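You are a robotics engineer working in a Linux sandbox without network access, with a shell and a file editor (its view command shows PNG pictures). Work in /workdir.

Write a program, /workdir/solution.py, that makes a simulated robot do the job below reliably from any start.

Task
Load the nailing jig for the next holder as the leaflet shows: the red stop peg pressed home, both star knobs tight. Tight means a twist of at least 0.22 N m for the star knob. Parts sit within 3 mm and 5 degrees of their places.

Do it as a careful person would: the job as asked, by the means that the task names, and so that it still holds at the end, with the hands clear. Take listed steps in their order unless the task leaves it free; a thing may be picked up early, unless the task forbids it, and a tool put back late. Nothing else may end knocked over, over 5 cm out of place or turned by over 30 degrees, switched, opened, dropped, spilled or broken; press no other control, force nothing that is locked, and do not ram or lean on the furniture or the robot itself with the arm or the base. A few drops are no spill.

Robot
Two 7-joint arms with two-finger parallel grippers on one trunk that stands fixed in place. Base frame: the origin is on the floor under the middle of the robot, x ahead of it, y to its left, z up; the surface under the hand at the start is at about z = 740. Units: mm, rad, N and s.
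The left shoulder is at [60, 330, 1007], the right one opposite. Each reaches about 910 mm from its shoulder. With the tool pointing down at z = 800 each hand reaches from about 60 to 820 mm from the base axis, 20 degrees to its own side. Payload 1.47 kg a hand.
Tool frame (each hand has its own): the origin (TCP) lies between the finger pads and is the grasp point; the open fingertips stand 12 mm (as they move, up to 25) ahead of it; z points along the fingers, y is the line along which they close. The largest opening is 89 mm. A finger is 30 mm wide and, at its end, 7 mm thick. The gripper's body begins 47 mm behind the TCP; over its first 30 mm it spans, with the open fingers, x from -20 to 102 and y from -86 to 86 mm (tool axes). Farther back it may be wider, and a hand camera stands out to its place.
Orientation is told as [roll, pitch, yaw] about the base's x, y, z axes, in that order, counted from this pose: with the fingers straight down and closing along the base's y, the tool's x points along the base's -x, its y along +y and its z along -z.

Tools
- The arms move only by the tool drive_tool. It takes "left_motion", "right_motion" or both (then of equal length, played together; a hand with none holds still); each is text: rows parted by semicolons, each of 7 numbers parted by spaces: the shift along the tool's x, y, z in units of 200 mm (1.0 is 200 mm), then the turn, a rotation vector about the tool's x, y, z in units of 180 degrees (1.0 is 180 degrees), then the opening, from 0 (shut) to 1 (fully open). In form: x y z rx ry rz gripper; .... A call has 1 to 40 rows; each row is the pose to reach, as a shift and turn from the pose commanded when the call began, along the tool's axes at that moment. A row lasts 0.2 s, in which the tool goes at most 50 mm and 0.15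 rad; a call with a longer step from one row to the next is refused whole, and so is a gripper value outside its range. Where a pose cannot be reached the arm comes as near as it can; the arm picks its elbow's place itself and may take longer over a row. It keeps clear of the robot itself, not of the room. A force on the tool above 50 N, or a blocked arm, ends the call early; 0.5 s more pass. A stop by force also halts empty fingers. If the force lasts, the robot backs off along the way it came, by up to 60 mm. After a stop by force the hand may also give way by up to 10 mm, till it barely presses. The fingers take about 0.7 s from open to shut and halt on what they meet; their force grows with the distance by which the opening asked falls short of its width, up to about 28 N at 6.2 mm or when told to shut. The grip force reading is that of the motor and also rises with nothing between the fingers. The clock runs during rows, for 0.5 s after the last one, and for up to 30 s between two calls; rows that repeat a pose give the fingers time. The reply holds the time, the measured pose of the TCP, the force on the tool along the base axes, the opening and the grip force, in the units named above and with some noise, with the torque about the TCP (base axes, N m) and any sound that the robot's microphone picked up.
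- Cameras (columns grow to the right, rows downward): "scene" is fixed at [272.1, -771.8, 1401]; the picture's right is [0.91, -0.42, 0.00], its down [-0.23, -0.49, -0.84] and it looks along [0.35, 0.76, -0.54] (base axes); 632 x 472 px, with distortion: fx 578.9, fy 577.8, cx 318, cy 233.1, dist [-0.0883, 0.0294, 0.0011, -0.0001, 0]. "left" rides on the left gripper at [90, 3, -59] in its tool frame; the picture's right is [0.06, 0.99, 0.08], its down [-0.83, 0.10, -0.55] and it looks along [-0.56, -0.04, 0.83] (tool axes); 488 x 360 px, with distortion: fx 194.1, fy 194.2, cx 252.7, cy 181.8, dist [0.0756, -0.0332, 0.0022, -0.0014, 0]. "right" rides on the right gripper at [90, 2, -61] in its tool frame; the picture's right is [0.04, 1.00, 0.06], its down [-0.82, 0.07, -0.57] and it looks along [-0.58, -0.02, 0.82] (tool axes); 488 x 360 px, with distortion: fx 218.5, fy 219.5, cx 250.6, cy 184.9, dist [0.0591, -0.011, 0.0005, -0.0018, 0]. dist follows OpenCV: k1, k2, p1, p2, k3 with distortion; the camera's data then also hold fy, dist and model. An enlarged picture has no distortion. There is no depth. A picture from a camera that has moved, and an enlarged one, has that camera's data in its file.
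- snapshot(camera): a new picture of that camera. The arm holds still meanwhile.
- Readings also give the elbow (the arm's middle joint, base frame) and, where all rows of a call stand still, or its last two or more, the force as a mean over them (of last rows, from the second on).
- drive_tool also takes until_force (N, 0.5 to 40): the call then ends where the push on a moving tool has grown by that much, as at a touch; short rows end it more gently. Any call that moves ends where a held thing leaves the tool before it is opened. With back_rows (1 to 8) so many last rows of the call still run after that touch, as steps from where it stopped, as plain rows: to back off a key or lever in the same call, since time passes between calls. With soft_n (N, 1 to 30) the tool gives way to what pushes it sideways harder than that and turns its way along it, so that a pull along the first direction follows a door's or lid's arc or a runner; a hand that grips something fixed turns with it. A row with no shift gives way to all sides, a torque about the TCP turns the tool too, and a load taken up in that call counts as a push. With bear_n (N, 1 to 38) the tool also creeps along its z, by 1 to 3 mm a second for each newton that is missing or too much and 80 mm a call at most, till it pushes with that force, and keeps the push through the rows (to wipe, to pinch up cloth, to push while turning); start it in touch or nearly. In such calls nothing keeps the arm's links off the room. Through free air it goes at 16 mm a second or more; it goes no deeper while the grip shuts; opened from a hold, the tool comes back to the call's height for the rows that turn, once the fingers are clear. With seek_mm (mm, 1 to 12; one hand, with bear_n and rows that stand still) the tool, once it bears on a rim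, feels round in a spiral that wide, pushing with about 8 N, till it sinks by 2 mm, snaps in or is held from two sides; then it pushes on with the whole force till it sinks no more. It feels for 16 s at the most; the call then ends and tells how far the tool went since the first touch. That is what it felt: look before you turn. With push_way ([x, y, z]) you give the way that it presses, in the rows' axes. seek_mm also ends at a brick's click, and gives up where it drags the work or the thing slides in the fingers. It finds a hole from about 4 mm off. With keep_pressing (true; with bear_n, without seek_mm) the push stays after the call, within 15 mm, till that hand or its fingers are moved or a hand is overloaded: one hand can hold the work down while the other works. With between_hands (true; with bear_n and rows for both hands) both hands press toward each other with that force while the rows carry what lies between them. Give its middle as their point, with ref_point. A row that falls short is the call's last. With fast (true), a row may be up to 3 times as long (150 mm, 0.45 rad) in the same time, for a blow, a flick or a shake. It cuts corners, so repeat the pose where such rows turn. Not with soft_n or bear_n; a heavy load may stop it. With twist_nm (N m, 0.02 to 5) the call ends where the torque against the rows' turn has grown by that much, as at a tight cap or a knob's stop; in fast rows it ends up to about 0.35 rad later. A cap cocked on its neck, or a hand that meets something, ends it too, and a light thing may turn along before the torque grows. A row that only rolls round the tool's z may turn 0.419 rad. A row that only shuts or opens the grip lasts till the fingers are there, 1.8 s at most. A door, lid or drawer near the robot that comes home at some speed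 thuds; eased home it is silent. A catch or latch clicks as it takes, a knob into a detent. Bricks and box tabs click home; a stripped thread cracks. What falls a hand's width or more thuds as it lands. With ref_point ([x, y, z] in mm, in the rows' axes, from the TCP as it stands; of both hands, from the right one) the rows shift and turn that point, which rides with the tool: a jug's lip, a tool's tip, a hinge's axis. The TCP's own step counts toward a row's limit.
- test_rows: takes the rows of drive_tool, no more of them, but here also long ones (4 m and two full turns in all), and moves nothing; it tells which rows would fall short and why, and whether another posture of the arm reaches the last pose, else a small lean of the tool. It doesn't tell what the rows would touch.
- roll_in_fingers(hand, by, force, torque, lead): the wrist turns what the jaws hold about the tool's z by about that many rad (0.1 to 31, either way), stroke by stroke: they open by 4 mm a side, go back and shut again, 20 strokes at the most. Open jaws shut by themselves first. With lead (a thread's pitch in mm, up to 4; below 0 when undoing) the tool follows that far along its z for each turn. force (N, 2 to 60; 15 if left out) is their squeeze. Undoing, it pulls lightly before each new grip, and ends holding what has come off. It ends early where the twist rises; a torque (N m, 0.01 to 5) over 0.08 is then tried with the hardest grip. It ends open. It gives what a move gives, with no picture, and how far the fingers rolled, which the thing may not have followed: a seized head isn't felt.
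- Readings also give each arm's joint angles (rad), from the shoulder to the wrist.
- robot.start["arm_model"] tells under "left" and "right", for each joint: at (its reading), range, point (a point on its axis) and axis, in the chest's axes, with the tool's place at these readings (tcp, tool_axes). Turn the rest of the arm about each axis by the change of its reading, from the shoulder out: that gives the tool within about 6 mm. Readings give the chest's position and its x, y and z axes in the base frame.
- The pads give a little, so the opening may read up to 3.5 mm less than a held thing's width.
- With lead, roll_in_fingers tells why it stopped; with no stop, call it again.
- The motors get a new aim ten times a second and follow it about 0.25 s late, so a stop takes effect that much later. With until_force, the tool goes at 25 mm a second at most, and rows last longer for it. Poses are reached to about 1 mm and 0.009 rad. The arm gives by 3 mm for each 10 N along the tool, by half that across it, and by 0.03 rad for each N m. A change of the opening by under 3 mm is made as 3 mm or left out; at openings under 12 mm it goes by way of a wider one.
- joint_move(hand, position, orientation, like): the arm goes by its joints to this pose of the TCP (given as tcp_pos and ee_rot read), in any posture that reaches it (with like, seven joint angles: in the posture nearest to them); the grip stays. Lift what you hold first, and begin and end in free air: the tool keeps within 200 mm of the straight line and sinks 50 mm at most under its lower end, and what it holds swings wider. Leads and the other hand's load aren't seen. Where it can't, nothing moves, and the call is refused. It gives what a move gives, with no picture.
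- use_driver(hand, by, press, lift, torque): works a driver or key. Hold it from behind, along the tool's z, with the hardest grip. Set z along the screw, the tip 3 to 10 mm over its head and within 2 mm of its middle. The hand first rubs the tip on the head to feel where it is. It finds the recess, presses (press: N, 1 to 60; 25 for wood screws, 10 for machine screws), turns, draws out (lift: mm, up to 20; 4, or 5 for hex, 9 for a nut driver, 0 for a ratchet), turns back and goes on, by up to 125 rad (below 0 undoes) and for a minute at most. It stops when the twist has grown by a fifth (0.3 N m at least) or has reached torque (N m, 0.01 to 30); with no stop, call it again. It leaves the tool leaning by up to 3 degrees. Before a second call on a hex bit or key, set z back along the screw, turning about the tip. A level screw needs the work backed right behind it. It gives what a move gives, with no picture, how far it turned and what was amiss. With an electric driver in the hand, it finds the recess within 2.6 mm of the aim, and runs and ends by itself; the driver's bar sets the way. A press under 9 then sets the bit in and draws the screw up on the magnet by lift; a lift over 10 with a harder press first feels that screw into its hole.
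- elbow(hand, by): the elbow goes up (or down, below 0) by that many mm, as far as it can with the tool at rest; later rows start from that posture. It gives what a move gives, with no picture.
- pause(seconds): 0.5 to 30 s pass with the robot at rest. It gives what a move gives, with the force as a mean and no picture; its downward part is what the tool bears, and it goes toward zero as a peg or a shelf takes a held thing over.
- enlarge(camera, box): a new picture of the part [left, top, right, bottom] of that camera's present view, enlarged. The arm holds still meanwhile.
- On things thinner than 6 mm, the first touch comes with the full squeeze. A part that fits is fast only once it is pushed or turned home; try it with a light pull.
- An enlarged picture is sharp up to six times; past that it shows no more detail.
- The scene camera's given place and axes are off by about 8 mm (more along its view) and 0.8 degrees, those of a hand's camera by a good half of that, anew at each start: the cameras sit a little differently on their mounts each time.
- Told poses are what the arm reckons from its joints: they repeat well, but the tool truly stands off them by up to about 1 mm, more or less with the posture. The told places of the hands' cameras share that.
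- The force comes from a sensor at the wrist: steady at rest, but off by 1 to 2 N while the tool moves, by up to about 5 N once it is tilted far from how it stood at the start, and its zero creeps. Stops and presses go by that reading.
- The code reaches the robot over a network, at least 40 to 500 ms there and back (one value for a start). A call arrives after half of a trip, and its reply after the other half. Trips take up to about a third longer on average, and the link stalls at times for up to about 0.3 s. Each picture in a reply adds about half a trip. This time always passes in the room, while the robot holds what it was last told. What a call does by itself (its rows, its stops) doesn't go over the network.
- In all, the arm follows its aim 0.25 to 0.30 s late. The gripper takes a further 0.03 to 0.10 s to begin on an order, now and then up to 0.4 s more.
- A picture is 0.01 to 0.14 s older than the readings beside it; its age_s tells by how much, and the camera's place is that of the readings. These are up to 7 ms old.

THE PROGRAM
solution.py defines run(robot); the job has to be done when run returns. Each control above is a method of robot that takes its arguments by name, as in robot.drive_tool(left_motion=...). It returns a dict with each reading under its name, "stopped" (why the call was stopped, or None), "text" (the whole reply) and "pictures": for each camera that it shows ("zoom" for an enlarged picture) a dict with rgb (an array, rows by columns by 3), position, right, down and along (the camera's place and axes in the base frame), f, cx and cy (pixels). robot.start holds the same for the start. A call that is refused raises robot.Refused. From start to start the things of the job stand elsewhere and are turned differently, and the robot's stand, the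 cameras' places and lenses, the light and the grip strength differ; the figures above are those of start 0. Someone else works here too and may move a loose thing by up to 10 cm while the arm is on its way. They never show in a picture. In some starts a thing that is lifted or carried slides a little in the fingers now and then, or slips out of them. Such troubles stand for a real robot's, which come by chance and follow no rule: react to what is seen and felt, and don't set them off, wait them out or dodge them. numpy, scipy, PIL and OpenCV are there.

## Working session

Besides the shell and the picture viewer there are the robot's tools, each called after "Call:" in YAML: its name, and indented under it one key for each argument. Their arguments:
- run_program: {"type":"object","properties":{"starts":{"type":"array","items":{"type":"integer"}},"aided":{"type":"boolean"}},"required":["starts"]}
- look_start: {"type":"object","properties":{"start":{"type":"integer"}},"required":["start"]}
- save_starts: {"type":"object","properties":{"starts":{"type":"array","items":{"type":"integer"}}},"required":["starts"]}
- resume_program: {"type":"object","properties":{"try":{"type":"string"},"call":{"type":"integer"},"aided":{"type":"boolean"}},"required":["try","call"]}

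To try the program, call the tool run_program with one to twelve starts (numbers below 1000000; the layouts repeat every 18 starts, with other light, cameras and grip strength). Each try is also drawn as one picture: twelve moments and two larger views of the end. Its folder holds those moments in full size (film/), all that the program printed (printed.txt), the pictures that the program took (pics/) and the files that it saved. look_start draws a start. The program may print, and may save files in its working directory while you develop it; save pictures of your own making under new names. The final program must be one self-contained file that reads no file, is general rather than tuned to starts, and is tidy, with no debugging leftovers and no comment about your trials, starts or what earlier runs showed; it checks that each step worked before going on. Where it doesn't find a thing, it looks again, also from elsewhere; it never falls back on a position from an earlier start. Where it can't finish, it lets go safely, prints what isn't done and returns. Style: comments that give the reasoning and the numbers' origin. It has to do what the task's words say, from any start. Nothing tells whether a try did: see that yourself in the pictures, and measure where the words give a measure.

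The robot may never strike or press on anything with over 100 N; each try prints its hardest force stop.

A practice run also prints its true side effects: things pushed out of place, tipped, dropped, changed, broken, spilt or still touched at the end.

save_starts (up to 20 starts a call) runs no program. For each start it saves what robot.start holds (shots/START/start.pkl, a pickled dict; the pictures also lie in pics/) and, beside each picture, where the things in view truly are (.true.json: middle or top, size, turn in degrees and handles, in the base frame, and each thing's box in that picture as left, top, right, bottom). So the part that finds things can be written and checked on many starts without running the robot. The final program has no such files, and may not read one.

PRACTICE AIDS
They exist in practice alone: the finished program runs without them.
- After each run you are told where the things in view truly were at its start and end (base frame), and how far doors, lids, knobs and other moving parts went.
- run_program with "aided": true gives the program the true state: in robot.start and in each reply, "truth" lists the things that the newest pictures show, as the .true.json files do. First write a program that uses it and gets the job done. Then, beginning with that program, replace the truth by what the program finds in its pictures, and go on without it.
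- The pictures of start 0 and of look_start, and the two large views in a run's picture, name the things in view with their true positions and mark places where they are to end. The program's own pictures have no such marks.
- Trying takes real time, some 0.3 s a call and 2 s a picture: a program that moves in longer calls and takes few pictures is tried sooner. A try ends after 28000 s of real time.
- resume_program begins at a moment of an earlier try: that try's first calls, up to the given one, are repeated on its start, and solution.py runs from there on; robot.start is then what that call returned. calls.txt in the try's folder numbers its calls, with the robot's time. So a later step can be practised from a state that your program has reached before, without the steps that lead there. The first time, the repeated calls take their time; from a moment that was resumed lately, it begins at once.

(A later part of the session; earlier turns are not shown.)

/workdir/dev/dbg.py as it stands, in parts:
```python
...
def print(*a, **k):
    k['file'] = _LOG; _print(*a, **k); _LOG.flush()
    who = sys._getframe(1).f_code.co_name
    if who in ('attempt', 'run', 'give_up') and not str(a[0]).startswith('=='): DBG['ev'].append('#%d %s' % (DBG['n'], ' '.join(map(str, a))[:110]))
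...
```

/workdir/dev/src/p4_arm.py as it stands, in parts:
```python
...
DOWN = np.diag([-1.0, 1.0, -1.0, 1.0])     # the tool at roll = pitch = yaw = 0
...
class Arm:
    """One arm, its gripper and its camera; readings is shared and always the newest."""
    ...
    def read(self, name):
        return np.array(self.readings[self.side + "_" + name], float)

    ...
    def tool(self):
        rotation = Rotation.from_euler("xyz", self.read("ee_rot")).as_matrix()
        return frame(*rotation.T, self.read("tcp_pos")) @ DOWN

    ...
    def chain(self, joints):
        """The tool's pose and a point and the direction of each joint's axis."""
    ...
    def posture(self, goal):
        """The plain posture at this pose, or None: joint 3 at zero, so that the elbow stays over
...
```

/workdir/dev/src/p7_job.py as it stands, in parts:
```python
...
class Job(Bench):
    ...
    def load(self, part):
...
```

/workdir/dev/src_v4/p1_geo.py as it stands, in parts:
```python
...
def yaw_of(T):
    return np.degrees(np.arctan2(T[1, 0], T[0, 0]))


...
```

```bash
cd /workdir/dev; cat src/p7_job.py
```

```text
# --------------------------------------------------------------------------
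# The job
# --------------------------------------------------------------------------
class Job(Bench):
    def __init__(self, robot):
        super().__init__(robot)
        self.begun = False
        self.fastened = []                 # names of parts, once for each time that they proved fast
        self.homes = {}                    # kind: the pose from which one was last taken
        self.shaken = False                # something has fallen or jammed since the jig was examined
        self.chance = np.random.default_rng(0)

    def seat(self, part):
        return self.jig.pose @ scaled(part.seat, self.scale)

    def ways(self, part, body=None):
        return Ways(self.arms, part, self.jig, self.room(body), self.table,
                    lambda: self.chance.random() * self.failures)

    def waiting(self, kind):
        return [part for part in PARTS if part.kind == kind and part.name not in self.seated]

    def begin(self):
        """Find all things first: each one is also in the way of the hands."""
        views = self.calibrate(self.left) + self.calibrate(self.right)
        fit(views, {self.jig: spread(3, [0.1, 0.1, 1])}, reaches=(4, 2.5, 1.5, 1, 0.8),
            calibrate=True, spacing=2.5)
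        for kind in ("core", "guide", "knob", "side", "peg"):
            self.stock(kind, len(self.waiting(kind)), thorough=False)
        self.find_resting(self.left, "block", 1)
        self.begun = True

    def forget(self, body, stray=False):
        """A body is not where it was thought to be."""
        body.stray = body.stray or stray
        self.loose = [other for other in self.loose if other is not body]
        self.seated = {name: other for name, other in self.seated.items() if other is not body}
        self.fastened = [name for name in self.fastened if name in self.seated]
        self.missed[body.kind] = body

    # ---- taking ----
    def take(self, way, body):
        """Look once more from just behind the grip, go in by touch and shut the fingers."""
        arm, grip = way.arm, way.grip
        if not arm.go(back(body.pose @ grip.tool, 35), until_force=5):
            raise Trouble("the hand met something")
        if self.sight(arm, body) < SEEN or tilt_of(body.pose @ grip.tool) > tilt_of(arm.tool) + 15:
            raise Trouble("it is no longer where it was")
        arm.go(back(body.pose @ grip.tool, 30), 10, until_force=5)
        arm.feel(body.pose @ grip.tool, 5, 2.5)
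        if (inv(body.pose @ grip.tool) @ arm.tool)[2, 3] < -3:
            raise Trouble("the fingers met something")
        arm.open_to(0)
        # The pads give: the opening may read 3.5 mm less than the width.
        if not max(grip.width - 4.5, 4) < arm.opening < grip.width + 3:
            arm.open_to(way.opening)
            raise Trouble("the fingers missed it")
        pose = inv(arm.tool) @ body.pose
        pose[1, 3] -= (pose @ grip.tool)[1, 3]         # the pads centre it
        arm.load, arm.grip = Body(body.shape, pose, self.scale, arm), grip

    def pick(self, way, body):
        arm = way.arm
        self.park(self.other(arm))
        self.travel(arm, back(body.pose @ way.grip.tool, 35))
        arm.open_to(way.opening)
        self.forget(body)                              # should this fail, it is looked for anew
        if self.size_up(way, body, -EX) < SEEN or tilt_of(body.pose @ way.grip.tool) > STEEPEST + 5:
            raise Trouble("it is no longer where it was")
        self.take(way, body)
        if not body.stray:
            self.homes[body.kind] = body.pose
        if not arm.go(raised(arm.aim, 40), 15, until_force=35):
            self.release(arm, way.opening)
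            raise Trouble("it is stuck")
        return arm

    def fetch(self, part):
        """Find a part of this kind and pick it up; gives the arm that holds it."""
        self.stock(part.kind, len(self.waiting(part.kind)))
        bodies = list(filter(self.on_jig, self.lying(part.kind))) or self.lying(part.kind)
        if not bodies:
            raise Trouble("it is not to be found")
        choices = [(self.ways(part, body), body) for body in bodies]
        for plan in (Ways.straight, Ways.roundabout):
            # One that has fallen goes first, as it may lie on the other.
            options = [(not body.stray, *plan(ways, body.pose), body) for ways, body in choices]
            for *_, way, body in sorted(options, key=itemgetter(0, 1)):
                if way:
                    return self.pick(way, body)
        push = choices[0][0].shoving(bodies[0])
        self.forget(bodies[0], stray=bool(push))
        if push:
            self.shove(*push)
        raise Trouble("no hand can get at it as it lies")

    def shove(self, arm, start, end):
        self.visit(arm, raised(start, 25))
        arm.open_to(0)
        if arm.go(raised(start, 25), until_force=4):
            if arm.feel(start, 2):
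                arm.go(raised(arm.aim, 2))
            arm.feel(end @ inv(start) @ arm.aim, 4, 2.5)
        arm.go(raised(arm.aim, 60), 15)

    def slides(self, arm):
        """How the load may have slid and swung between the pads; held by tapered edges, also turned."""
        pads = shift(0, 0, tip_ahead(arm.opening) - 7)
        moves = [grid((12, 0, 10), 1.5) @ pads @ turn(EY, pitch) @ turn(EZ, roll) @ inv(pads)
                 for pitch in range(-14, 15, 2) for roll in (range(-4, 5, 2) if arm.opening > 42 else [0])]
        return inv(arm.load.pose) @ np.concatenate(moves) @ arm.load.pose

    def hand_over(self, giver, way):
        taker, meeting = way.arm, way.pose @ giver.grip.tool
        self.visit(giver, meeting)
        giver.go(meeting)
        body = self.body(giver.load.kind, giver.tool @ giver.load.pose)
        taker.open_to(way.opening)
        taker.swing(back(way.pose @ way.grip.tool, 110))
        if self.size_up(way, body, 3 * giver.tool[:3, 2] - EX + EZ, self.slides(giver)) < SEEN:
            raise Trouble("the other hand does not see it")
        if differ(inv(giver.tool) @ body.pose, inv(giver.grip.tool), 9, 7):
            giver.load.pose = inv(giver.tool) @ body.pose
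            giver.grip = giver.true_grip()
            raise Trouble("it has slid too far for the grip that the other hand meant to take")
        self.take(way, body)
        self.release(giver, giver.opening + 14)
        giver.go(back(giver.aim, 70), 20)
        return taker

    # ---- putting ----
    def measure(self, arm):
        """How the load sits in the fingers."""
        if self.gauge(arm, arm.load, self.slides(arm), gliding(arm.load, EY, 2, 2)) < SEEN:
            raise Trouble("it is not in the fingers as it was")

    def lower(self, part, way, ways):
        """Bring the load over its seat and down until it touches; if that is too soon, up again
        and down a little to one side."""
        def goal():
            return self.jig.pose @ seat @ inv(arm.load.pose)
        arm, seat = way.arm, inv(self.jig.pose) @ way.pose
        self.visit(arm, way.pose @ way.grip.tool)
        self.measure(arm)
        over = arm.drawn_in(raised(goal(), ways.rise + 6), 40)
        if over is None or not ways.room.let_by(arm, way.pose @ inv(arm.load.pose), arm.opening + 4, (0.6, 2)):
            arm.grip = arm.true_grip()
            raise Trouble("it has slid too far to be seated in the way that was meant")
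        if np.linalg.norm((arm.aim - goal())[:2, 3]) > 4:
            arm.go(over, 15, until_force=part.force)
        # The guide's holes have play enough for its edge to catch on a pin: it slants away from them.
        slant = shift(*-1.2 * self.jig.pose[:3, 1] * (part.kind == "guide"))
        for x, y in ((0, 0), (0, 0), (1.2, 0), (-1.2, 0), (0, 1.2), (0, -1.2)):
            arm.go(raised(goal(), part.hover), 10, until_force=part.force)
            self.measure(arm)
            arm.go(shift(x, y, part.hover) @ goal(), 10, until_force=part.force)
            arm.feel(shift(x, y, -3) @ slant @ goal(), part.force)
            if (arm.tool - goal())[2, 3] < part.short and (part.kind != "knob" or self.engage(arm)):
                return
            arm.go(raised(arm.aim, 6), 10)
        self.shaken = True
        raise Trouble("it does not go into its seat")

    def release(self, arm, opening):
        body = self.body(arm.load.kind, arm.tool @ arm.load.pose)
        arm.load = None
        arm.open_to(opening)
        arm.go(back(arm.aim, 40), 10)
        return body

    def resting_places(self, arm, room):
        """Where such a part stood before; else clear spots of the table, with the hand above it."""
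        load = arm.load
        if load.kind in self.homes:
            yield from self.homes.pop(load.kind) @ np.array(TURNS[load.kind])
        up = max(np.r_[np.eye(3), -np.eye(3)], key=lambda axis: -axis @ load.pose[2, :3])
        rest = inv(frame(np.roll(up, 1), np.cross(up, np.roll(up, 1)), up, [0, 0, 0]))
        points = load.shape.surface(4.0) * self.scale
        height = self.table - apply(rest, points)[:, 2].min()
        for x, y, yaw in product(range(490, 700, 40), range(300, -300, -40), range(0, 360, 90)):
            pose = shift(x, y * arm.sign, height) @ turn(EZ, yaw) @ rest
            if room.miss(apply(raised(pose, 30), points), 30):
                yield pose

    def put_down(self, arm):
        """Set the load down by touch, outside the jig. It may settle, so it is then looked for anew."""
        ways, arm.grip = self.ways(self.waiting(arm.load.kind)[0]), arm.true_grip()
        places = (ways.access(arm, arm.grip, pose) for pose in self.resting_places(arm, ways.room))
        way = next(filter(None, places), None)
        if way is None:
            raise Trouble("there is no room to put it down")
        goal = way.pose @ arm.grip.tool
        self.visit(arm, goal)
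        if arm.go(raised(goal, 40), until_force=4):
            arm.feel(raised(goal, -10), 4)
        self.forget(self.release(arm, way.opening), stray=True)

    def examine(self, arm, part):
        """Look at a part in the jig: its shift (mm) and turn (degrees) from its seat, or None."""
        body = self.seated[part.name]
        before = body.pose
        if self.gauge(arm, body, grid((6, 6, 6), 1.2), spread(2, 2), [self.seat(part)]) < SEEN:
            body.pose = before
            return None
        off = inv(self.seat(part)) @ body.pose
        turned = min(np.linalg.norm(six_of(off @ alike)[3:]) for alike in TURNS[part.kind])
        return off[:3, 3], angle(off[:3, 2], EZ) if part.kind in ("peg", "knob") else np.degrees(turned)

    def confirm(self, arm, part):
        """A part that is not in its seat counts as loose again. The task allows 3 mm and 5 degrees;
        the pictures are good to about 0.7 mm and 0.5 degrees. A peg stands proud until it is pressed;
        a guide that is not flat would squeeze the face slat aside."""
        body, most = self.seated[part.name], 1.3 if part.kind == "guide" else 3.5
        for _ in range(2):
            found = self.examine(arm, part)
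            if found and np.linalg.norm(found[0][:2 if part.kind == "peg" else 3]) < 2.3 and found[1] < most:
                return
            self.visit(arm, self.over_jig(arm))
        self.forget(body, stray=True)
        if found:
            self.loose.append(body)
        raise Trouble("the %s is not in its seat" % part.name)

    def over_jig(self, arm):
        return pointing_down(*self.jig.pose[:2, 3] - (20, 0), self.table + 200, 10 * arm.sign)

    def review(self):
        """See that a mishap has not shifted the parts that no others hold down."""
        self.shaken = False
        self.visit(self.right, self.over_jig(self.right))
        for part in reversed(PARTS):
            if part.name in self.seated and part.kind not in ("peg", "knob"):
                self.confirm(self.right, part)
                if part.kind in ("face", "guide"):
                    break

    def clear_jig(self, but):
        """Take off the jig what has fallen on it and is not yet due."""
        for body in [body for body in self.loose if body.stray and body.kind != but and self.on_jig(body)]:
            way = self.ways(self.waiting(body.kind)[0], body).roundabout(body.pose)[1]
            if way:
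                self.put_down(self.pick(way, body))

    def load(self, part):
        arm = next((arm for arm in self.arms if arm.load), None)
        if arm and arm.load.kind != part.kind:
            arm = self.put_down(arm)
        if arm is None:
            if self.shaken:
                self.stock(part.kind, len(self.waiting(part.kind)))
                self.review()
            self.clear_jig(part.kind)
            arm = self.fetch(part)
        ways = self.ways(part)
        way = ways.placing(arm, arm.grip)
        if way is None:
            way = ways.passing(arm, arm.grip)[1]
            if way is None:
                self.put_down(arm)
                raise Trouble("as it was held it could not be seated")
            arm = self.hand_over(arm, way)
            way = ways.placing(arm, arm.grip)
        self.lower(part, way, ways)
        self.seated[part.name] = self.release(arm, way.opening)
        if part.kind != "knob":                        # that one was tried with a pull
            self.confirm(arm, part)

    # ---- fastening ----
    def upright_over(self, body, place, width, yaws):
        """The easier arm, and its tool pose with the fingertips at this place on the body."""
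        options = [(arm, back(place @ turn(EZ, yaw) @ DOWN, tip_ahead(width)))
                   for arm in self.arms for yaw in yaws]
        room = self.room(body)
        for arm, tool in sorted(options, key=lambda option: strain(*option)):
            if arm.posture(raised(tool, 40)) is not None and room.let_by(arm, tool, width + 14):
                return arm, tool
        raise Trouble("no hand can get at it")

    def press(self, part):
        """Press the peg home with the shut fingers; gripped, it would slide up between them."""
        top = raised(self.seat(part), PEG_TOP * self.scale)
        arm, tool = self.upright_over(self.seated[part.name], top, 0, range(0, 360, 15))
        self.visit(arm, raised(tool, 35))
        arm.open_to(0)
        arm.go(raised(tool, 14), 10, until_force=3)
        touched = arm.feel(raised(tool, -5), 3)
        # The arm gives way under the push, sideways too, which would cock the peg in its hole.
        # So the push grows in steps, and each one yields to the side force of the last. Push fits
        # take up to 35 N; the robot stops at 50 N.
        rest, moved, snapped = arm.rest_force(), np.zeros(3), False
        for _ in range(25 if touched else 0):
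            push = arm.read("ft_force") - rest
            if (push[2] > 40 and (snapped or np.linalg.norm(push[:2]) < 3)) or (arm.tool - tool)[2, 3] < -5:
                break
            step = np.r_[0.2 * push[:2], -np.clip(0.5 * (43 - push[2]), 0, 3.5)]
            reply = arm.drive([shift(*step) @ arm.aim] * 3)
            moved += step
            snapped = snapped or "snap" in reply["text"]
            if reply["stopped"]:
                break
        arm.go(shift(*-moved) @ arm.aim, 8)
        arm.go(raised(tool, 40))
        arm.open_to(60)
        found = self.examine(arm, part)
        # Unpressed it stands 5 mm proud. Where the pictures don't show it, the sound has to do.
        if not (found[0][2] < 1.5 + snapped if found else snapped):
            self.confirm(arm, part)
            raise Trouble("it has not gone home")
        self.fastened.append(part.name)

    def engage(self, arm):
        """Start the knob on its stud under a light push, and try it with a light pull: the fingers
        must not open before the thread holds it."""
        start, knob = arm.aim, arm.aim @ arm.load.pose
        free = 165 + arm.sign * np.degrees(arm.read("joint angles")[6])      # what the wrist can still turn
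        path = [knob @ turn(EZ, -yaw) @ inv(arm.load.pose) for yaw in np.arange(0, min(free, 300), 8)]
        arm.drive(path, bear_n=5)
        low = arm.tool
        arm.feel(raised(arm.aim, 9), 9, 1.0)
        if (arm.tool - low)[2, 3] < 3.5:
            arm.go(low, 5)
            return True
        arm.drive([raised(pose, 9) for pose in path[::-1] + [start]], until_force=9)
        return False

    def tighten(self, part):
        """Turn a knob until the wrist feels the twist, and see that it is down on the guide."""
        knob, width = self.seated[part.name], 35.5 * self.scale
        place = shift(*self.seat(part)[:2, 3], knob.pose[2, 3] + 4) @ turn(EZ, yaw_of(knob.pose))
        arm, tool = self.upright_over(knob, place, width, range(0, 360, 60))
        self.visit(arm, raised(tool, 20))
        arm.open_to(width + 14)
        arm.go(raised(tool, 20), 10, until_force=4)
        arm.feel(tool, 4)
        arm.open_to(0)
        gripped, firm, rolled = abs(arm.opening - width) < 4, False, 0.0
        # It takes about six turns, of which one call makes three. The twist asked for is well over
        # the 0.22 N m of the task, as the wrist feels it only to some 0.05 N m.
        for _ in range(5 if gripped else 0):
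            reply = arm.call("roll_in_fingers", hand=arm.side, by=25.0, torque=0.33, lead=1.5 * self.scale)
            arm.aim = arm.tool
            firm, rolled = "torque asked for" in reply["text"], rolled + reply["fingers rolled"]
            if firm:
                break
        arm.open_to(width + 14)
        arm.go(raised(arm.aim, 40), 10)
        found = self.examine(arm, part)
        if not gripped and not found:
            self.forget(knob, stray=True)
        # Half a radian may be the fingers settling on the lobes. More than that may have drawn the
        # guide down from under the other knob, whose second try then counts no longer.
        if rolled > 0.6:
            self.fastened = list(dict.fromkeys(self.fastened))
        if not firm or (found and found[0][2] > 3):
            raise Trouble("it is not tight on the guide")
        self.fastened.append(part.name)

    # ---- the whole ----
    def steps(self):
        """What is still to do, in the leaflet's order: (name, action)."""
        if not self.begun:
            yield "find the jig", self.begin
        for part in PARTS:
            if part.name not in self.seated:
                yield "seat the " + part.name, partial(self.load, part)
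            if part.kind == "peg" and part.name not in self.fastened:
                yield "press the stop peg home", partial(self.press, part)
            if part.kind == "knob" and part.name not in self.fastened:
                yield "tighten the " + part.name, partial(self.tighten, part)
        for part in PARTS:
            if part.kind == "knob" and self.fastened.count(part.name) < 2:
                yield "try the %s again" % part.name, partial(self.tighten, part)

    def recover(self, let_go):
        """Note what has fallen, back empty hands off, and if asked put down what is held."""
        self.left.call("pause", seconds=1.5)           # emptied fingers shut, what fell comes to rest
        for arm in self.arms:
            arm.aim = arm.tool
            if arm.load and arm.opening < 3:
                self.forget(self.body(arm.load.kind, arm.tool @ arm.load.pose), stray=True)
                arm.load, self.shaken = None, True
            if not arm.load and self.headroom(arm, arm.tool) < 100:
                arm.go(back(arm.aim, 50), 15, until_force=10)
        for arm in self.arms:
            if arm.load and let_go:
                self.put_down(arm)

    def attempt(self, name, action):
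        try:
            action()
            return True
        except (Trouble, self.left.robot.Refused) as trouble:
            print("Could not %s: %s." % (name, trouble))
            return False

    def run(self):
        """A step gets eight tries in a row; a part that fails twice as it is held is taken anew."""
        for _ in range(45):
            step = next(self.steps(), None)
            if step is None or self.failures == 8:
                break
            self.failures = 0 if self.attempt(*step) else self.failures + 1
            if self.failures:
                self.attempt("get clear", partial(self.recover, self.failures % 2 == 0))
        for arm in self.arms:
            if arm.load:
                self.attempt("let go", partial(self.put_down, arm))
        for arm in self.arms:
            self.attempt("take the %s hand away" % arm.side, partial(self.park, arm))
        undone = [name for name, _ in self.steps()]
        print("Not done: %s." % "; ".join(undone) if undone else "The jig is loaded.")


def run(robot):
    Job(robot).run()
```

```bash
cd /workdir/dev; cat src/p5_plan.py; cat dbg.py; cat lg.sh; cat ed.py
```

```text
# --------------------------------------------------------------------------
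# The leaflet, and ways to bring a part to its seat
# --------------------------------------------------------------------------
def side_seat(side):
    return side_frame(side) @ shift(-0.4, side * 4.2, 45.42) @ turn(EY, -SIDE_TAPER) @ UPRIGHT


# Seats are in the jig's frame. From hover mm above its seat, clear of what guides it, a part goes
# down by touch, until the force; it is in if it stops at most short mm above the seat.
Part = namedtuple("Part", "name kind seat hover force short")
GUIDE_LEVEL = SIDE_TOP + SLAT_THICK + 1.2  # the slats' edges are not quite level
PARTS = [
    Part("core", "core", np.eye(4), 42, 10, 2.5),
    Part("far side slat", "side", side_seat(1), 38, 5, 2.5),
    Part("near side slat", "side", side_seat(-1), 38, 5, 2.5),
    Part("face slat", "face", shift(0, 0, SIDE_TOP + SLAT_THICK / 2 + 0.4), 20, 5, 2.5),
    Part("stop peg", "peg", shift(*PEG_HOLE, 0), 17, 8, 9.0),
    Part("nail guide", "guide", shift(0, 0, GUIDE_LEVEL), 18, 6, 2.5),
    Part("left knob", "knob", shift(-STUD_X, 0, GUIDE_LEVEL + GUIDE_THICK), 13, 4, 9.5),
    Part("right knob", "knob", shift(STUD_X, 0, GUIDE_LEVEL + GUIDE_THICK), 13, 4, 9.5),
]

# The turns that leave a part looking the same.
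TURNS = {
    "core": [np.eye(4)], "guide": [np.eye(4)],
    "side": [np.eye(4), turn(EX, 180)], "face": [np.eye(4), turn(EX, 180)],
    "knob": [turn(EZ, yaw) for yaw in range(0, 360, 60)],
    "peg": [turn(EZ, yaw) for yaw in range(0, 360, 30)],
}

STEEPEST = 62.0                            # a hand tilted further would lie on the table
Grip = namedtuple("Grip", "cost tool width")       # the tool's pose in the part's frame
Way = namedtuple("Way", "arm grip pose opening")   # the part's pose, and the opening to come and go


def back(tool, distance):
    return tool @ shift(0, 0, -distance)


def pinches(kind, s):
    """Where the fingertips may stand on a part of scale s: (cost, place, width).

    The place's z points to the hand, and the fingers close along its y. Deep pinches near the
    middle cost least; the dear ones serve a part that has fallen over.
    """
    below, flank = turn(EX, 180), turn(EX, -90)

    def across(half, taper, x):
        """A tapered part meets the pads at their edge, 14.6 mm from their middle."""
        return 2 * (half * s - np.tan(np.radians(taper)) * (x - 14.6))

    if kind in ("core", "guide"):
        base, length, width = (CORE_BODY, 80.8, CORE_HANDLE) if kind == "core" else (GUIDE_THICK, 48, GUIDE_HANDLE)
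        for up in (3.5, 6, 8.5, 11):
            yield 3 + up / 5, shift(0, 0, base * s + up) @ turn(EZ, 90), length * s
            for x in (0, -18, 18) if kind == "core" else (0,):
                yield up / 5 + abs(x) / 12, shift(x, 0, base * s + up), width * s
    if kind == "core":
        for x in (-42, 0, 42):
            yield 4, below @ shift(x, 0, -20), across(33.43, TAPER, x)
            for side in (-1, 1):
                ledge = shift(x, side * (33.43 * s - 13), CORE_BODY * s / 2) @ turn(EX, -side * 90)
                yield 4, turn(EZ, -side * TAPER) @ ledge, CORE_BODY * s
    if kind == "guide":
        for x in (25, 45):
            yield 4 + x / 25, below @ shift(x, 0, -9), across(41.5, TAPER, x)
    if kind in ("side", "face"):
        half, taper = (SIDE_HALF, SIDE_TAPER) if kind == "side" else (FACE_HALF, TAPER)
        for x in (0, -22, 22, -48, 48):
            for depth in (22, 17, 12):
                place = turn(EZ, -taper) @ shift(x, half * s - depth, 0) @ flank
                yield abs(x) / 25 + (22 - depth) / 8, place, SLAT_THICK * s
        for x in (0, 10, 14, 18, 22, -45, 45, 64):
            width = across(half, taper, x)
            for cost, beyond in ((0, 2), (1, -1.5), (3, -3)):
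                place = shift(x, 0, -SLAT_THICK * s / 2 - beyond)
                yield cost + (x / 28) ** 2 + max(0, width - 81) / 1.5, place, width
    if kind == "peg":
        yield 0, shift(0, 0, (PEG_TOP - 24) * s), PEG_HEAD * s
        yield 4, shift(0, 0, 22 * s) @ turn(EY, 90) @ shift(0, 0, -8), 18.1 * s
    if kind == "knob":
        for yaw, width in ((0, 35.5), (-10, 37), (10, 37), (-20, 37.8), (20, 37.8), (30, 38)):
            for x, up in ((0, 4), (-5, 4), (5, 4), (0, 9.5)):
                yield abs(yaw) / 6 + abs(x) / 4 + (up - 4) / 2, turn(EZ, yaw) @ shift(x, 0, up), width * s
        yield 4, below @ shift(0, 0, -3.6), 18 * s


@lru_cache(maxsize=None)
def grips_on(kind, scale):
    """Each pinch with the camera to either side and the wrist leaning in the pads' plane: that
    gains reach, and lets two hands hold one part. A knob is to be turned, so it is held straight."""
    leans = (0,) if kind == "knob" else (0, -10, 10, -20, 20, -30, 30, 45, 60)
    return [Grip(cost, back(alike @ place @ turn(EZ, side) @ DOWN @ turn(EY, lean), tip_ahead(width)), width)
            for cost, place, width in pinches(kind, scale) if width < WIDEST - 4
            for alike in TURNS[kind] for side in (0, 180) for lean in leans]


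def tilt_of(tool):
    return angle(tool[:3, 2], -EZ)


def strain(arm, tool):
    """What speaks against a pose: a tilted tool, a stretched arm, and a wrist far from the roll
    that has the camera on the robot's side and most of a turn to the right left."""
    x, y, _ = back(tool, 250)[:3, 3] - arm.shoulder
    roll = wrap(yaw_of(tool @ DOWN) - np.degrees(np.arctan2(y, x)) + 45)
    tilt = tilt_of(tool) / 22
    return tilt + tilt ** 2 + max(0.0, np.hypot(x, y) - 600) / 70 + abs(roll) / 180


class Obstacles:
    """Points, and planes as poses whose z points into the free side."""

    def __init__(self, points, planes=()):
        self.tree, self.planes = cKDTree(points, balanced_tree=False), planes

    def miss(self, points, gap):
        if any(((points - plane[:3, 3]) @ plane[:3, 2]).min() < gap - 0.5 for plane in self.planes):
            return False
        near = points[np.all((points > self.tree.mins - gap) & (points < self.tree.maxes + gap), axis=1)]
        return not len(near) or self.tree.query(near, distance_upper_bound=gap)[0].min() >= gap

    def let_by(self, arm, tool, opening, gaps=(1.5, 5.0)):
        """The fingers' shape is known well, that of the rest of the hand only roughly."""
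        return all(self.miss(apply(tool, points), gap) for points, gap in zip(arm.outline(opening), gaps))


class Ways:
    """How the hands can take a part and bring it to its seat, among the things that stand about."""

    def __init__(self, arms, part, jig, room, table, whim):
        self.arms, self.room, self.table = arms, room, table
        self.own = Obstacles(SHAPES[part.kind].surface(1.0) * jig.scale)
        turns = TURNS[part.kind][:1 if part.kind == "side" else None]       # those keep their top edge up
        self.seats = [jig.pose @ scaled(part.seat, jig.scale) @ alike for alike in turns]
        lowest = apply(part.seat, SHAPES[part.kind].corners())[:, 2].min()
        self.rise = max(part.hover, (STUD_TOP - lowest) * jig.scale + 6)     # clear of the studs
        # Whim shuffles grips of about equal cost, so that a new try may go another way.
        self.grips = [grip._replace(cost=grip.cost + whim()) for grip in grips_on(part.kind, jig.scale)]
        self.best_grips = {}

    def access(self, arm, grip, pose):
        """The way to hold the part at this pose, if the open hand can get there along its fingers
        and the shut one can go straight up."""
        tool = pose @ grip.tool
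        if (tilt_of(tool) > STEEPEST
                or not all(self.room.let_by(arm, raised(tool, h), grip.width) for h in (0, 15, 30, 50, 80))
                or arm.posture(raised(tool, 42)) is None):
            return None
        opening = self.opening(arm, grip, lambda tool, opening: self.room.let_by(arm, pose @ tool, opening))
        if opening and all(arm.posture(p) is not None for p in (back(tool, 40), tool)):
            return Way(arm, grip, pose, opening)
        return None

    def opening(self, arm, grip, lets_by):
        """The widest opening that passes. Shutting fingers also move ahead, into the part."""
        def passes(tool, opening):
            return lets_by(tool, opening) and (holds_it or self.own.let_by(arm, tool, opening))
        holds_it = arm.load and grip is arm.grip
        if passes(grip.tool, min(grip.width + 6, WIDEST)):
            for opening in np.minimum(grip.width + np.array([24, 16, 10]), WIDEST):
                if all(passes(back(grip.tool, distance), opening) for distance in (0, 12, 25, 45)):
                    return opening
        return None

    def seat_cost(self, arm, grip):
        return min((strain(arm, seat @ grip.tool) for seat in self.seats
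                    if tilt_of(seat @ grip.tool) < STEEPEST), default=np.inf)

    def placing(self, arm, grip):
        seats = sorted(self.seats, key=lambda seat: strain(arm, seat @ grip.tool))
        for way in filter(None, (self.access(arm, grip, seat) for seat in seats)):
            if arm.drawn_in(raised(way.pose @ grip.tool, self.rise), 12) is not None:
                return way
        return None

    def last_grips(self, arm):
        """The best few grips with which this arm can seat the part, and what they cost."""
        if arm not in self.best_grips:
            costs = [(grip.cost + self.seat_cost(arm, grip), grip) for grip in self.grips]
            costs = sorted((option for option in costs if option[0] < np.inf), key=FIRST)
            self.best_grips[arm] = list(islice((option for option in costs if self.placing(arm, option[1])), 60))
        return self.best_grips[arm]

    def passing(self, giver, held, limit=np.inf):
        """The cheapest way, below the limit, in which the other hand can take the part over in
        the air and then seat it: (cost, way)."""
        taker = self.arms[giver is self.arms[0]]
        hand = Obstacles(apply(held.tool, np.concatenate(giver.outline(held.width))))
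        # Two arms disagree by up to 3 mm, and the part may slide: a narrow gap costs extra.
        options = [(cost + extra + (angle(held.tool[:3, 2], grip.tool[:3, 2]) / 70) ** 2, gap, grip)
                   for cost, grip in self.last_grips(taker) for extra, gap in ((0, 16.0), (5, 4.0))]
        for cost, gap, grip in sorted(options, key=FIRST):
            opening = cost < limit and self.opening(
                taker, grip, lambda tool, opening: hand.let_by(taker, tool, opening, (gap, gap + 6)))
            pose = self.meeting(giver, held, taker, grip) if opening else None
            if pose is not None:
                return cost, Way(taker, grip, pose, opening)
        return np.inf, None

    def meeting(self, giver, held, taker, grip):
        """A pose of the part between the arms at which each hand comes from its own side."""
        options = []
        for tilt, bearing, roll in product(range(0, 90, 11), (0, -30, 30), range(0, 360, 15)):
            giving = turn(EZ, bearing) @ turn(EX, -giver.sign * tilt) @ pointing_down(0, 0, 0, roll)
            taking = giving @ inv(held.tool) @ grip.tool
            if taking[2, 2] < 0.05 and taking[1, 2] * taker.sign < 0.05:
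                cost = tilt ** 2 + tilt_of(taking) ** 2 + (40 * taking[0, 2]) ** 2 + bearing ** 2
                options.append((cost, giving @ inv(held.tool)))
        points = np.r_[self.own.tree.data, apply(held.tool, np.concatenate(giver.outline(held.width))),
                       apply(grip.tool, np.concatenate(taker.outline(WIDEST)))]
        for _, pose in sorted(options, key=FIRST)[:25]:
            pose[:3, 3] = 540.0, 0.0, 0.0
            pose = raised(pose, self.table + OVER_ALL - apply(pose, points)[:, 2].min())
            if all(arm.posture(back(pose @ tool, d)) is not None
                   for arm, tool in ((giver, held.tool), (taker, grip.tool)) for d in (0, 110)):
                return pose
        return None

    def first_grips(self, pose):
        return sorted(((grip.cost + strain(arm, pose @ grip.tool), arm, grip) for arm in self.arms
                       for grip in self.grips if tilt_of(pose @ grip.tool) < STEEPEST), key=FIRST)

    def straight(self, pose):
        """The cheapest way to take the part with a grip that can also seat it: (cost, way)."""
        options = [(cost + self.seat_cost(arm, grip), arm, grip) for cost, arm, grip in self.first_grips(pose)]
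        for cost, arm, grip in sorted(options, key=FIRST):
            way = cost < np.inf and self.access(arm, grip, pose)
            if way and self.placing(arm, grip):
                return cost, way
        return np.inf, None

    def roundabout(self, pose):
        """The same by way of the other hand. Failing that, any way to take the part, so that it
        can be put down where it is easier to get at."""
        least, best = np.inf, None
        ways = ((cost, self.access(arm, grip, pose)) for cost, arm, grip in self.first_grips(pose))
        for cost, way in islice((option for option in ways if option[1]), 60):
            total = cost + self.passing(way.arm, way.grip, least - cost)[0]
            if best is None or total < least:
                least, best = total, way
        return least, best

    def freed(self, body, move):
        """Whether a hand could take the part after this move: as it leans now, or sunk flat on
        what is then under its middle."""
        points, things, pose = body.surface(3.0) + move, self.room.tree.data, shift(*move) @ body.pose
        if not all(self.room.miss(points - move * share + 3 * EZ, 0.7) for share in (0, 0.25, 0.5, 0.75)):
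            return False
        up = max(np.r_[pose[:3, :3].T, -pose[:3, :3].T], key=itemgetter(2))
        flat = pose @ turn(unit(np.cross(up, EZ)) @ pose[:3, :3], angle(up, EZ))
        points = apply(flat @ inv(pose), points)
        under = things[np.linalg.norm((things - points.mean(0) - 8 * unit(move))[:, :2], axis=1) < 2, 2]
        sink = points[:, 2].min() - under.max(initial=self.table)
        poses = [pose, raised(flat, -sink)][:1 + self.room.miss(points + (3 - sink) * EZ, 2)]
        return any(self.access(arm, grip, pose) for pose in poses for _, arm, grip in self.first_grips(pose)[:80])

    def behind(self, body, ahead, move):
        """An arm and the poses between which its shut fingertips, behind the part, make this move."""
        points = body.surface(1.5)
        lane = points[np.abs(np.cross(points - points.mean(0), ahead)[:, 2]) < 3]
        rear = lane[lane @ ahead < (lane @ ahead).min() + 7]
        hands = [(arm, back(pointing_down(*rear.mean(0)[:2], rear[:, 2].max() - depth, yaw), tip_ahead(0)))
                 for arm in self.arms for depth in (5.5, 3) for yaw in yaw_of(body.pose) + np.arange(0, 360, 30)]
        for arm, tool in sorted(hands, key=lambda hand: strain(*hand) + hand[1][2, 3]):
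            starts = (shift(*-ahead * distance) @ tool for distance in range(12, 40, 2))
            start = next((pose for pose in starts if self.own.let_by(arm, inv(body.pose) @ pose, 0, (2.5, 5))), None)
            if start is not None:
                path = [shift(*(move + 4 * ahead) * share + height * EZ) @ start
                        for height in (60, 30, 0) for share in (0, 0.5, 1)]
                if all(self.room.let_by(arm, pose, 0) and arm.posture(pose) is not None for pose in path):
                    return arm, start, path[-1]
        return None

    def shoving(self, body):
        """The shortest push that frees a hemmed-in part, with 8 mm to spare: (arm, start, end)."""
        # In the notch at a slat's end the fingers can also push at a slant.
        for distance, (bearing, slant) in product((15, 30, 45, 62), [(90, 0), (270, 0), *product((0, 180), (0, -35, 35))]):
            ahead, way = (turn(EZ, yaw_of(body.pose) + bearing + more)[:3, 0] for more in (0, slant))
            on_table = body.pose[0, 3] + distance * way[0] > min(440, body.pose[0, 3] - 10)
            push = on_table and self.freed(body, distance * way) and self.behind(body, ahead, (distance + 8) * way)
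            if push:
                return push
        return None


# ================= development only =================
import pickle, time, os, sys, traceback, json
from PIL import Image
np.set_printoptions(precision=2, suppress=True, linewidth=200)
DBG = dict(n=0, k=0, rgbs=[], truth=None, last=None, ev=[])
_print = print
_LOG = open('log.txt', 'w')
def print(*a, **k):
    k['file'] = _LOG; _print(*a, **k); _LOG.flush()
    who = sys._getframe(1).f_code.co_name
    if who in ('attempt', 'run', 'give_up') and not str(a[0]).startswith('=='): DBG['ev'].append('#%d %s' % (DBG['n'], ' '.join(map(str, a))[:110]))
_call = Arm.call
def _dcall(self, name, **kw):
    DBG['n'] += 1
    try: r = _call(self, name, **kw)
    except Exception as e:
        if isinstance(e, Trouble): DBG['ev'].append('#%d SLIP at %s' % (DBG['n'], self.tool[:3, 3].round()))
        print('   #%d RAISED' % DBG['n'], name, kw.get('position'), self.tool[:3, 3], e); raise
    if r.get('truth'): DBG['truth'] = r['truth']
    if name not in ('enlarge', 'snapshot'):
        ex = [l for l in r['text'].split('\n') if not l.startswith(('left_', 'right_', 'chest', 'time', 'left joints', 'right joints', 'truth'))]
        f = sys._getframe(1); who = []
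        while f and len(who) < 4:
            who.append(f.f_code.co_name); f = f.f_back
        T = self.tool
        if 'left the tool' in r['text']: DBG['ev'].append('#%d SLIP at %s' % (DBG['n'], T[:3, 3].round()))
        print('   #%d t%.0f %s %s' % (DBG['n'], r['time'], self.side[0], '<'.join(who)), T[:3, 3].round(1), 'yaw %.1f tilt %.1f' % (yaw_of(T @ DOWN), tilt_of(T)), 'F', self.read('ft_force'), 'M', self.read('moment'), 'op', self.opening, 'gf', float(self.read('gripper_force')),
              {k: v for k, v in kw.items() if not k.endswith('motion') and k not in ('hand', 'position', 'orientation', 'like')} or '', ' | '.join(ex).replace('the force on the tool changed by as much as was asked; the commanded pose now lies on the row\'s line, as far along as the tool got', 'TOUCH'))
    return r
Arm.call = _dcall
def _kind(b):
    return next((k for k, s in SHAPES.items() if s is b.shape), 'fingers')
def _draw(views, bodies, others, tag):
    ims = []
    for v in views[:4]:
        im = np.ascontiguousarray((255 * (v.rgb / 255) ** .8).astype(np.uint8))
        for b in bodies:
            for p in v.visible(b, [*bodies, *others], 2.5)[2]:
                cv2.circle(im, (int(p[0] * 16), int(p[1] * 16)), 7, (0, 255, 255), -1, cv2.LINE_AA, 4)
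        ims.append(im[::-1, ::-1])
    DBG['k'] += 1
    os.makedirs('ov', exist_ok=True)
    name = 'ov/%03d_%s.jpg' % (DBG['n'], tag)
    Image.fromarray(np.concatenate(ims, 1)).save(name, quality=88)
    return name
def _world(b):
    return (b.arm.tool @ b.pose) if b.arm else b.pose
_choose = choose
def choose(views, body, poses, uncertain, others=(), *a, **k):
    p0 = body.pose
    who = sys._getframe(1).f_code.co_name
    if who == 'gauge': who = sys._getframe(2).f_code.co_name
    if who not in ('find_resting', 'find_racked', 'calibrate', 'scour') and CFG.get('dump', 1):
        os.makedirs('dump', exist_ok=True); DBG['rgbs'] = [id(v.rgb) for v in views]
        _P(open('dump/%03d_%s_%s.pkl' % (DBG['n'], who, _kind(body)), 'wb')).dump(dict(views=views, body=body, poses=poses, uncertain=uncertain, others=list(others), a=a, k=k))
    s = _choose(views, body, poses, uncertain, others, *a, **k)
    if who not in ('find_resting', '<listcomp>') and not (who in ('find_racked', 'scour') and s < .3):
        d = six_of(inv(p0) @ body.pose); W = _world(body)
        print('  see #%d %s %s %.2f' % (DBG['n'], who, _kind(body), s), 'at', W[:3, 3].round(1), 'yaw %.1f' % yaw_of(W), 'moved', d[:3], np.degrees(d[3:]), _draw(views, [body], others, '%s_%s_%d' % (who, _kind(body), DBG['k'])))
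        DBG.setdefault('log', []).append((DBG['n'], who, _kind(body), s))
    return s
_fit = fit
def fit(views, free, others=(), *a, **k):
    p0 = {b: b.pose for b in free}
    r = _fit(views, free, others, *a, **k)
    who = sys._getframe(1).f_code.co_name
    if who != 'choose':
        for b in free:
            d = six_of(inv(p0[b]) @ b.pose); W = _world(b)
            print('  fit #%d %s %s %.2f' % (DBG['n'], who, _kind(b), support(views[:3], b, [*free, *others])), 'at', W[:3, 3].round(1), 'yaw %.2f s %.4f' % (yaw_of(W), b.scale), 'moved', d[:3], np.degrees(d[3:]))
        if who != 'gauge': _draw(views, list(free), others, '%s_fit' % who)
    return r

class _P(pickle.Pickler):
    def persistent_id(self, o):
        if isinstance(o, Shape):
            for k, s in SHAPES.items():
                if s is o: return 'S:' + k
        if o is DBG['robot']: return 'robot'
        if isinstance(o, type) and o.__name__ in ('Job', 'Arm', 'Body', 'Shape', 'Part', 'View', 'Bench', 'Grip', 'Way'): return 'C:' + o.__name__
        if isinstance(o, np.ndarray) and o.ndim == 3 and o.shape[0] >= 360 and o.shape[2] == 3:
            if o.dtype != np.uint8: return 'none'
            return ('png', cv2.imencode('.jpg', o, [cv2.IMWRITE_JPEG_QUALITY, 99, cv2.IMWRITE_JPEG_SAMPLING_FACTOR, cv2.IMWRITE_JPEG_SAMPLING_FACTOR_444])[1].tobytes()) if id(o) in DBG['rgbs'] else ('zeros', o.shape)
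class _U(pickle.Unpickler):
    def persistent_load(self, p):
        if p == 'none': return None
        if isinstance(p, tuple): return np.zeros(p[1], np.uint8) if p[0] == 'zeros' else cv2.imdecode(np.frombuffer(p[1], np.uint8), 1)
        return DBG['robot'] if p == 'robot' else SHAPES[p[2:]] if p[0] == 'S' else globals()[p[2:]]
_attempt = Job.attempt
class _Stop(Exception): pass
_NAMES = ['find the jig', 'seat the core', 'seat the far side slat', 'seat the near side slat', 'seat the face slat', 'seat the stop peg', 'press the stop peg home', 'seat the nail guide', 'seat the left knob', 'tighten the left knob', 'seat the right knob', 'tighten the right knob', 'try the left knob again', 'try the right knob again']
def _dattempt(self, name, step):
    if name in _NAMES:
        k = _NAMES.index(name)
        print('== step', k, name, 'call #%d' % DBG['n'], 'cpu %.0f' % time.process_time())
        DBG['rgbs'] = []
        try: _P(open('ck%d_%d.pkl' % (k, DBG['n']), 'wb')).dump((k, DBG['n'], self))
        except Exception as e: print('no checkpoint', e)
        if k >= CFG.get('until', 99): raise _Stop
        DBG['step'] = k
    return _attempt(self, name, step)
Job.attempt = _dattempt
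_examine = Job.examine
def _dexamine(self, arm, part):
    r = _examine(self, arm, part)
    print('  EXAMINE #%d' % DBG['n'], part.name, r and (r[0], '%.1f' % r[1]))
    DBG.setdefault('ex', []).append('%s %.2f/' % (part.name[:6], DBG['log'][-1][3]) + ('%.1f/%.1f' % (np.linalg.norm(r[0]), r[1]) if r else 'NONE'))
    return r
Job.examine = _dexamine
def _logway(name):
    f = getattr(Ways, name)
    def g(self, *a):
        t = time.process_time(); r = f(self, *a); w = r if name == 'placing' else r[1]
        if sys._getframe(1).f_code.co_name in ('fetch', 'load', 'clear_jig') or name in ('straight', 'roundabout'):
            print('  WAY', name, w and (w.arm.side, 'cost %.1f' % w.grip.cost, 'w %.1f op %.1f' % (w.grip.width, w.opening), 'tips', apply(w.grip.tool, [0, 0, tip_ahead(w.grip.width)]).round(1), 'tilt %.0f yaw %.0f' % (tilt_of(w.pose @ w.grip.tool), yaw_of(w.pose @ w.grip.tool @ DOWN))), 'cpu %.1f' % (time.process_time() - t))
        return r
    setattr(Ways, name, g)
for _n in ('straight', 'roundabout', 'placing', 'passing'): _logway(_n)
_relief = relief
def relief(views, heights):
    os.makedirs('dump', exist_ok=True); DBG['rgbs'] = [id(v.rgb) for v in views]
    L = sys._getframe(1).f_locals
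    _P(open('dump/%03d_relief_%s.pkl' % (DBG['n'], L['kind']), 'wb')).dump(dict(views=views, heights=heights, job=L['self'], kind=L['kind']))
    return _relief(views, heights)
exec(CFG.get('extra', ''))
def run(robot):
    DBG['robot'] = robot
    if CFG.get('resume'):
        first, DBG['n'], job = _U(open(CFG['resume'], 'rb')).load()
        job.left.readings.update(robot.start)
    else:
        job = Job(robot)
    DBG['job'] = job
    try: (globals().get('_instead') or Job.run)(job)
    except _Stop: pass
    except Exception:
        DBG['ev'].append('CRASH ' + traceback.format_exc()[-200:]); print('==', traceback.format_exc())
    try: _P(open('ckE_%d.pkl' % DBG['n'], 'wb')).dump((99, DBG['n'], job))
    except Exception as e: print('no checkpoint', e)
    _print('steps', 14 - len(list(job.steps())), 'calls', DBG['n'], 'cpu %.0f' % time.process_time(), '|', ' | '.join(DBG['ev']))
    print('== SUMMARY steps', 14 - len(list(job.steps())), ' | '.join(DBG['ev']), '||', '; '.join(DBG.get('ex', [])))
#!/bin/bash
# lg.sh run from to : compact log between call numbers
awk -v a=$2 -v b=$3 '{ if (match($0,/#[0-9]+/)) n=substr($0,RSTART+1,RLENGTH-1)+0; if (n>=a && n<=b && $0 !~ /SUMMARY/) print }' /workdir/runs/$1*/log.txt | grep -v "^  fit.*${4:-.}" | sed -E 's/drive<//; s/<(load|attempt|<lambda>|_dattempt)//g; s/ov\/[^ ]*//; s/ +/ /g; s/\[ /[/g; s/ \]/]/g; s/\{.until_force.: ([0-9.]+)\}/uf\1/; s/stopped in row ([0-9]+) \((left|right) hand\):/r\1/; s/ M \[[^]]*\]//; s/ gf [0-9.-]+//' | cut -c1-${W:-210}
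def sub(f,a,b,n=1):
    f='/workdir/dev/'+({'1':'src/p1_geo.py','2':'src/p2_shapes.py','3':'src/p3_vision.py','4':'src/p4_arm.py','5':'src/p5_plan.py','6':'src/p6_bench.py','7':'src/p7_job.py'}.get(str(f),f))
    s=open(f).read(); assert s.count(a)>=1,(f,a); assert n==0 or s.count(a)==1,('many',f,a); open(f,'w').write(s.replace(a,b))
```

```bash
cd /workdir; cat runs/026_start20/printed.txt; cat runs/026_start20/calls.txt; ls shots
```

```text
steps 0 calls 11 cpu 3 | #3 Could not find the jig: a pose is out of the left arm's reach. | #4 Could not find the jig: a pose is out of the left arm's reach. | #5 Could not find the jig: a pose is out of the left arm's reach. | #6 Could not find the jig: a pose is out of the left arm's reach. | #7 Could not find the jig: a pose is out of the left arm's reach. | #8 Could not find the jig: a pose is out of the left arm's reach. | #9 Could not find the jig: a pose is out of the left arm's reach. | #10 Could not find the jig: a pose is out of the left arm's reach. | #11 Could not take the left hand away: a pose is out of the left arm's reach. | #11 Not done: find the jig; seat the core; seat the far side slat; seat the near side slat; seat the face slat; se
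1 0.1 s snapshot
2 0.4 s snapshot
3 6.6 s joint_move
4 9.0 s pause
5 11.4 s pause
6 13.8 s pause
7 16.3 s pause
8 18.7 s pause
9 21.1 s pause
10 23.6 s pause
11 26.0 s pause
0
1
10
11
12
13
14
15
16
17
2
3
4
5
6
7
8
9
```

```bash
cd /workdir/dev; cat > t.py <<'E'
import pickle,sys,glob,numpy as np
src=''.join(open(f).read() for f in sorted(glob.glob('src/p*.py')))
exec(src)
np.set_printoptions(precision=1,suppress=True,linewidth=200)
for n in range(18):
    st=pickle.load(open(f'/workdir/shots/{n}/start.pkl','rb'))
    class R:
        start=st
        def snapshot(self,camera): return dict(st)
    a=Arm(R(),dict(st),'left')
    T,pts,ax=a.chain(a.read('joint angles'))
    print(n,a.tool[:3,3],'%.0f'%yaw_of(a.tool@DOWN),'shoulder',a.shoulder,'max y',pts[:,1].max().round(),'post',a.posture(a.tool))
E
python t.py; cat ../runs/026_start20/log.txt | head
```

```text
0 [ 377.5  103.3 1101. ] 0 shoulder [  60.2  329.9 1007. ] max y 398.0 post None
1 [ 377.1  105.  1095.2] 0 shoulder [  60.   330.  1007.1] max y 396.0 post None
2 [ 428.2  174.1 1066.1] 0 shoulder [  60.2  330.1 1007. ] max y 369.0 post [ 0.4 -0.3  0.   2.  -0.   1.4 -2.7]
3 [ 427.9  175.8 1039.5] -0 shoulder [  59.8  330.  1007. ] max y 400.0 post [ 0.4 -0.3  0.   2.1 -0.   1.3 -2.7]
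4 [ 371.8  123.4 1117. ] 0 shoulder [  60.  330. 1007.] max y 409.0 post None
5 [ 442.9  134.  1037.3] 0 shoulder [  60.1  330.  1007.2] max y 374.0 post [ 0.5 -0.2  0.   2.   0.   1.3 -2.7]
6 [ 418.7  197.2 1047.9] -0 shoulder [  59.9  330.  1007.1] max y 395.0 post None
7 [ 373.1  120.5 1099. ] 0 shoulder [  59.9  329.9 1006.9] max y 409.0 post None
8 [ 372.7  120.3 1119.6] 0 shoulder [  60.  330. 1007.] max y 425.0 post None
9 [ 379.6   96.9 1108.7] 0 shoulder [  59.9  330.1 1006.9] max y 390.0 post None
10 [ 375.2  111.8 1097.3] 0 shoulder [  60.   329.9 1006.9] max y 403.0 post None
11 [ 371.8  123.3 1104.1] 0 shoulder [  59.9  329.9 1007. ] max y 411.0 post None
12 [458.8  59.7 998.9] 0 shoulder [  59.9  330.  1007. ] max y 330.0 post [ 0.6  0.   0.   1.9 -0.   1.2 -2.5]
13 [ 450.   108.4 1036.1] 0 shoulder [  60.  330. 1007.] max y 348.0 post [ 0.5 -0.1  0.   2.   0.   1.3 -2.6]
14 [ 366.9  135.9 1097.9] -0 shoulder [  60.1  329.9 1007. ] max y 421.0 post None
15 [ 372.   122.9 1078.5] 0 shoulder [  59.9  329.9 1007.2] max y 413.0 post None
16 [ 368.2  131.9 1098.2] -0 shoulder [  60.   330.  1006.9] max y 405.0 post None
17 [ 375.2  112.7 1136. ] 0 shoulder [  60.   330.  1006.9] max y 396.0 post None
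== step 0 find the jig call #2 cpu 0
   #3 t7 r swing<travel<park<visit [ 449.8 -250.3 1070. ] yaw 45.3 tilt 27.8 F [0.1 0.2 0.6] M [-0.05  0.05  0.  ] op 88.8 gf 0.0  
Could not find the jig: a pose is out of the left arm's reach.
   #4 t9 l recover<attempt<_dattempt<run [ 380.3   93.9 1062.3] yaw -0.1 tilt 0.1 F [ 0.2 -0.1  0.3] M [0.01 0.03 0.01] op 88.8 gf 0.0 {'seconds': 1.5} 
== step 0 find the jig call #4 cpu 1
Could not find the jig: a pose is out of the left arm's reach.
   #5 t11 l recover<attempt<_dattempt<run [ 380.3   93.9 1062.3] yaw -0.1 tilt 0.1 F [ 0.2 -0.1  0.4] M [0.01 0.03 0.  ] op 88.8 gf 0.0 {'seconds': 1.5} 
== step 0 find the jig call #5 cpu 1
Could not find the jig: a pose is out of the left arm's reach.
   #6 t14 l recover<attempt<_dattempt<run [ 380.3   94.  1062.3] yaw -0.1 tilt 0.1 F [ 0.2 -0.1  0.3] M [0.02 0.03 0.  ] op 88.8 gf 0.2 {'seconds': 1.5} 
```

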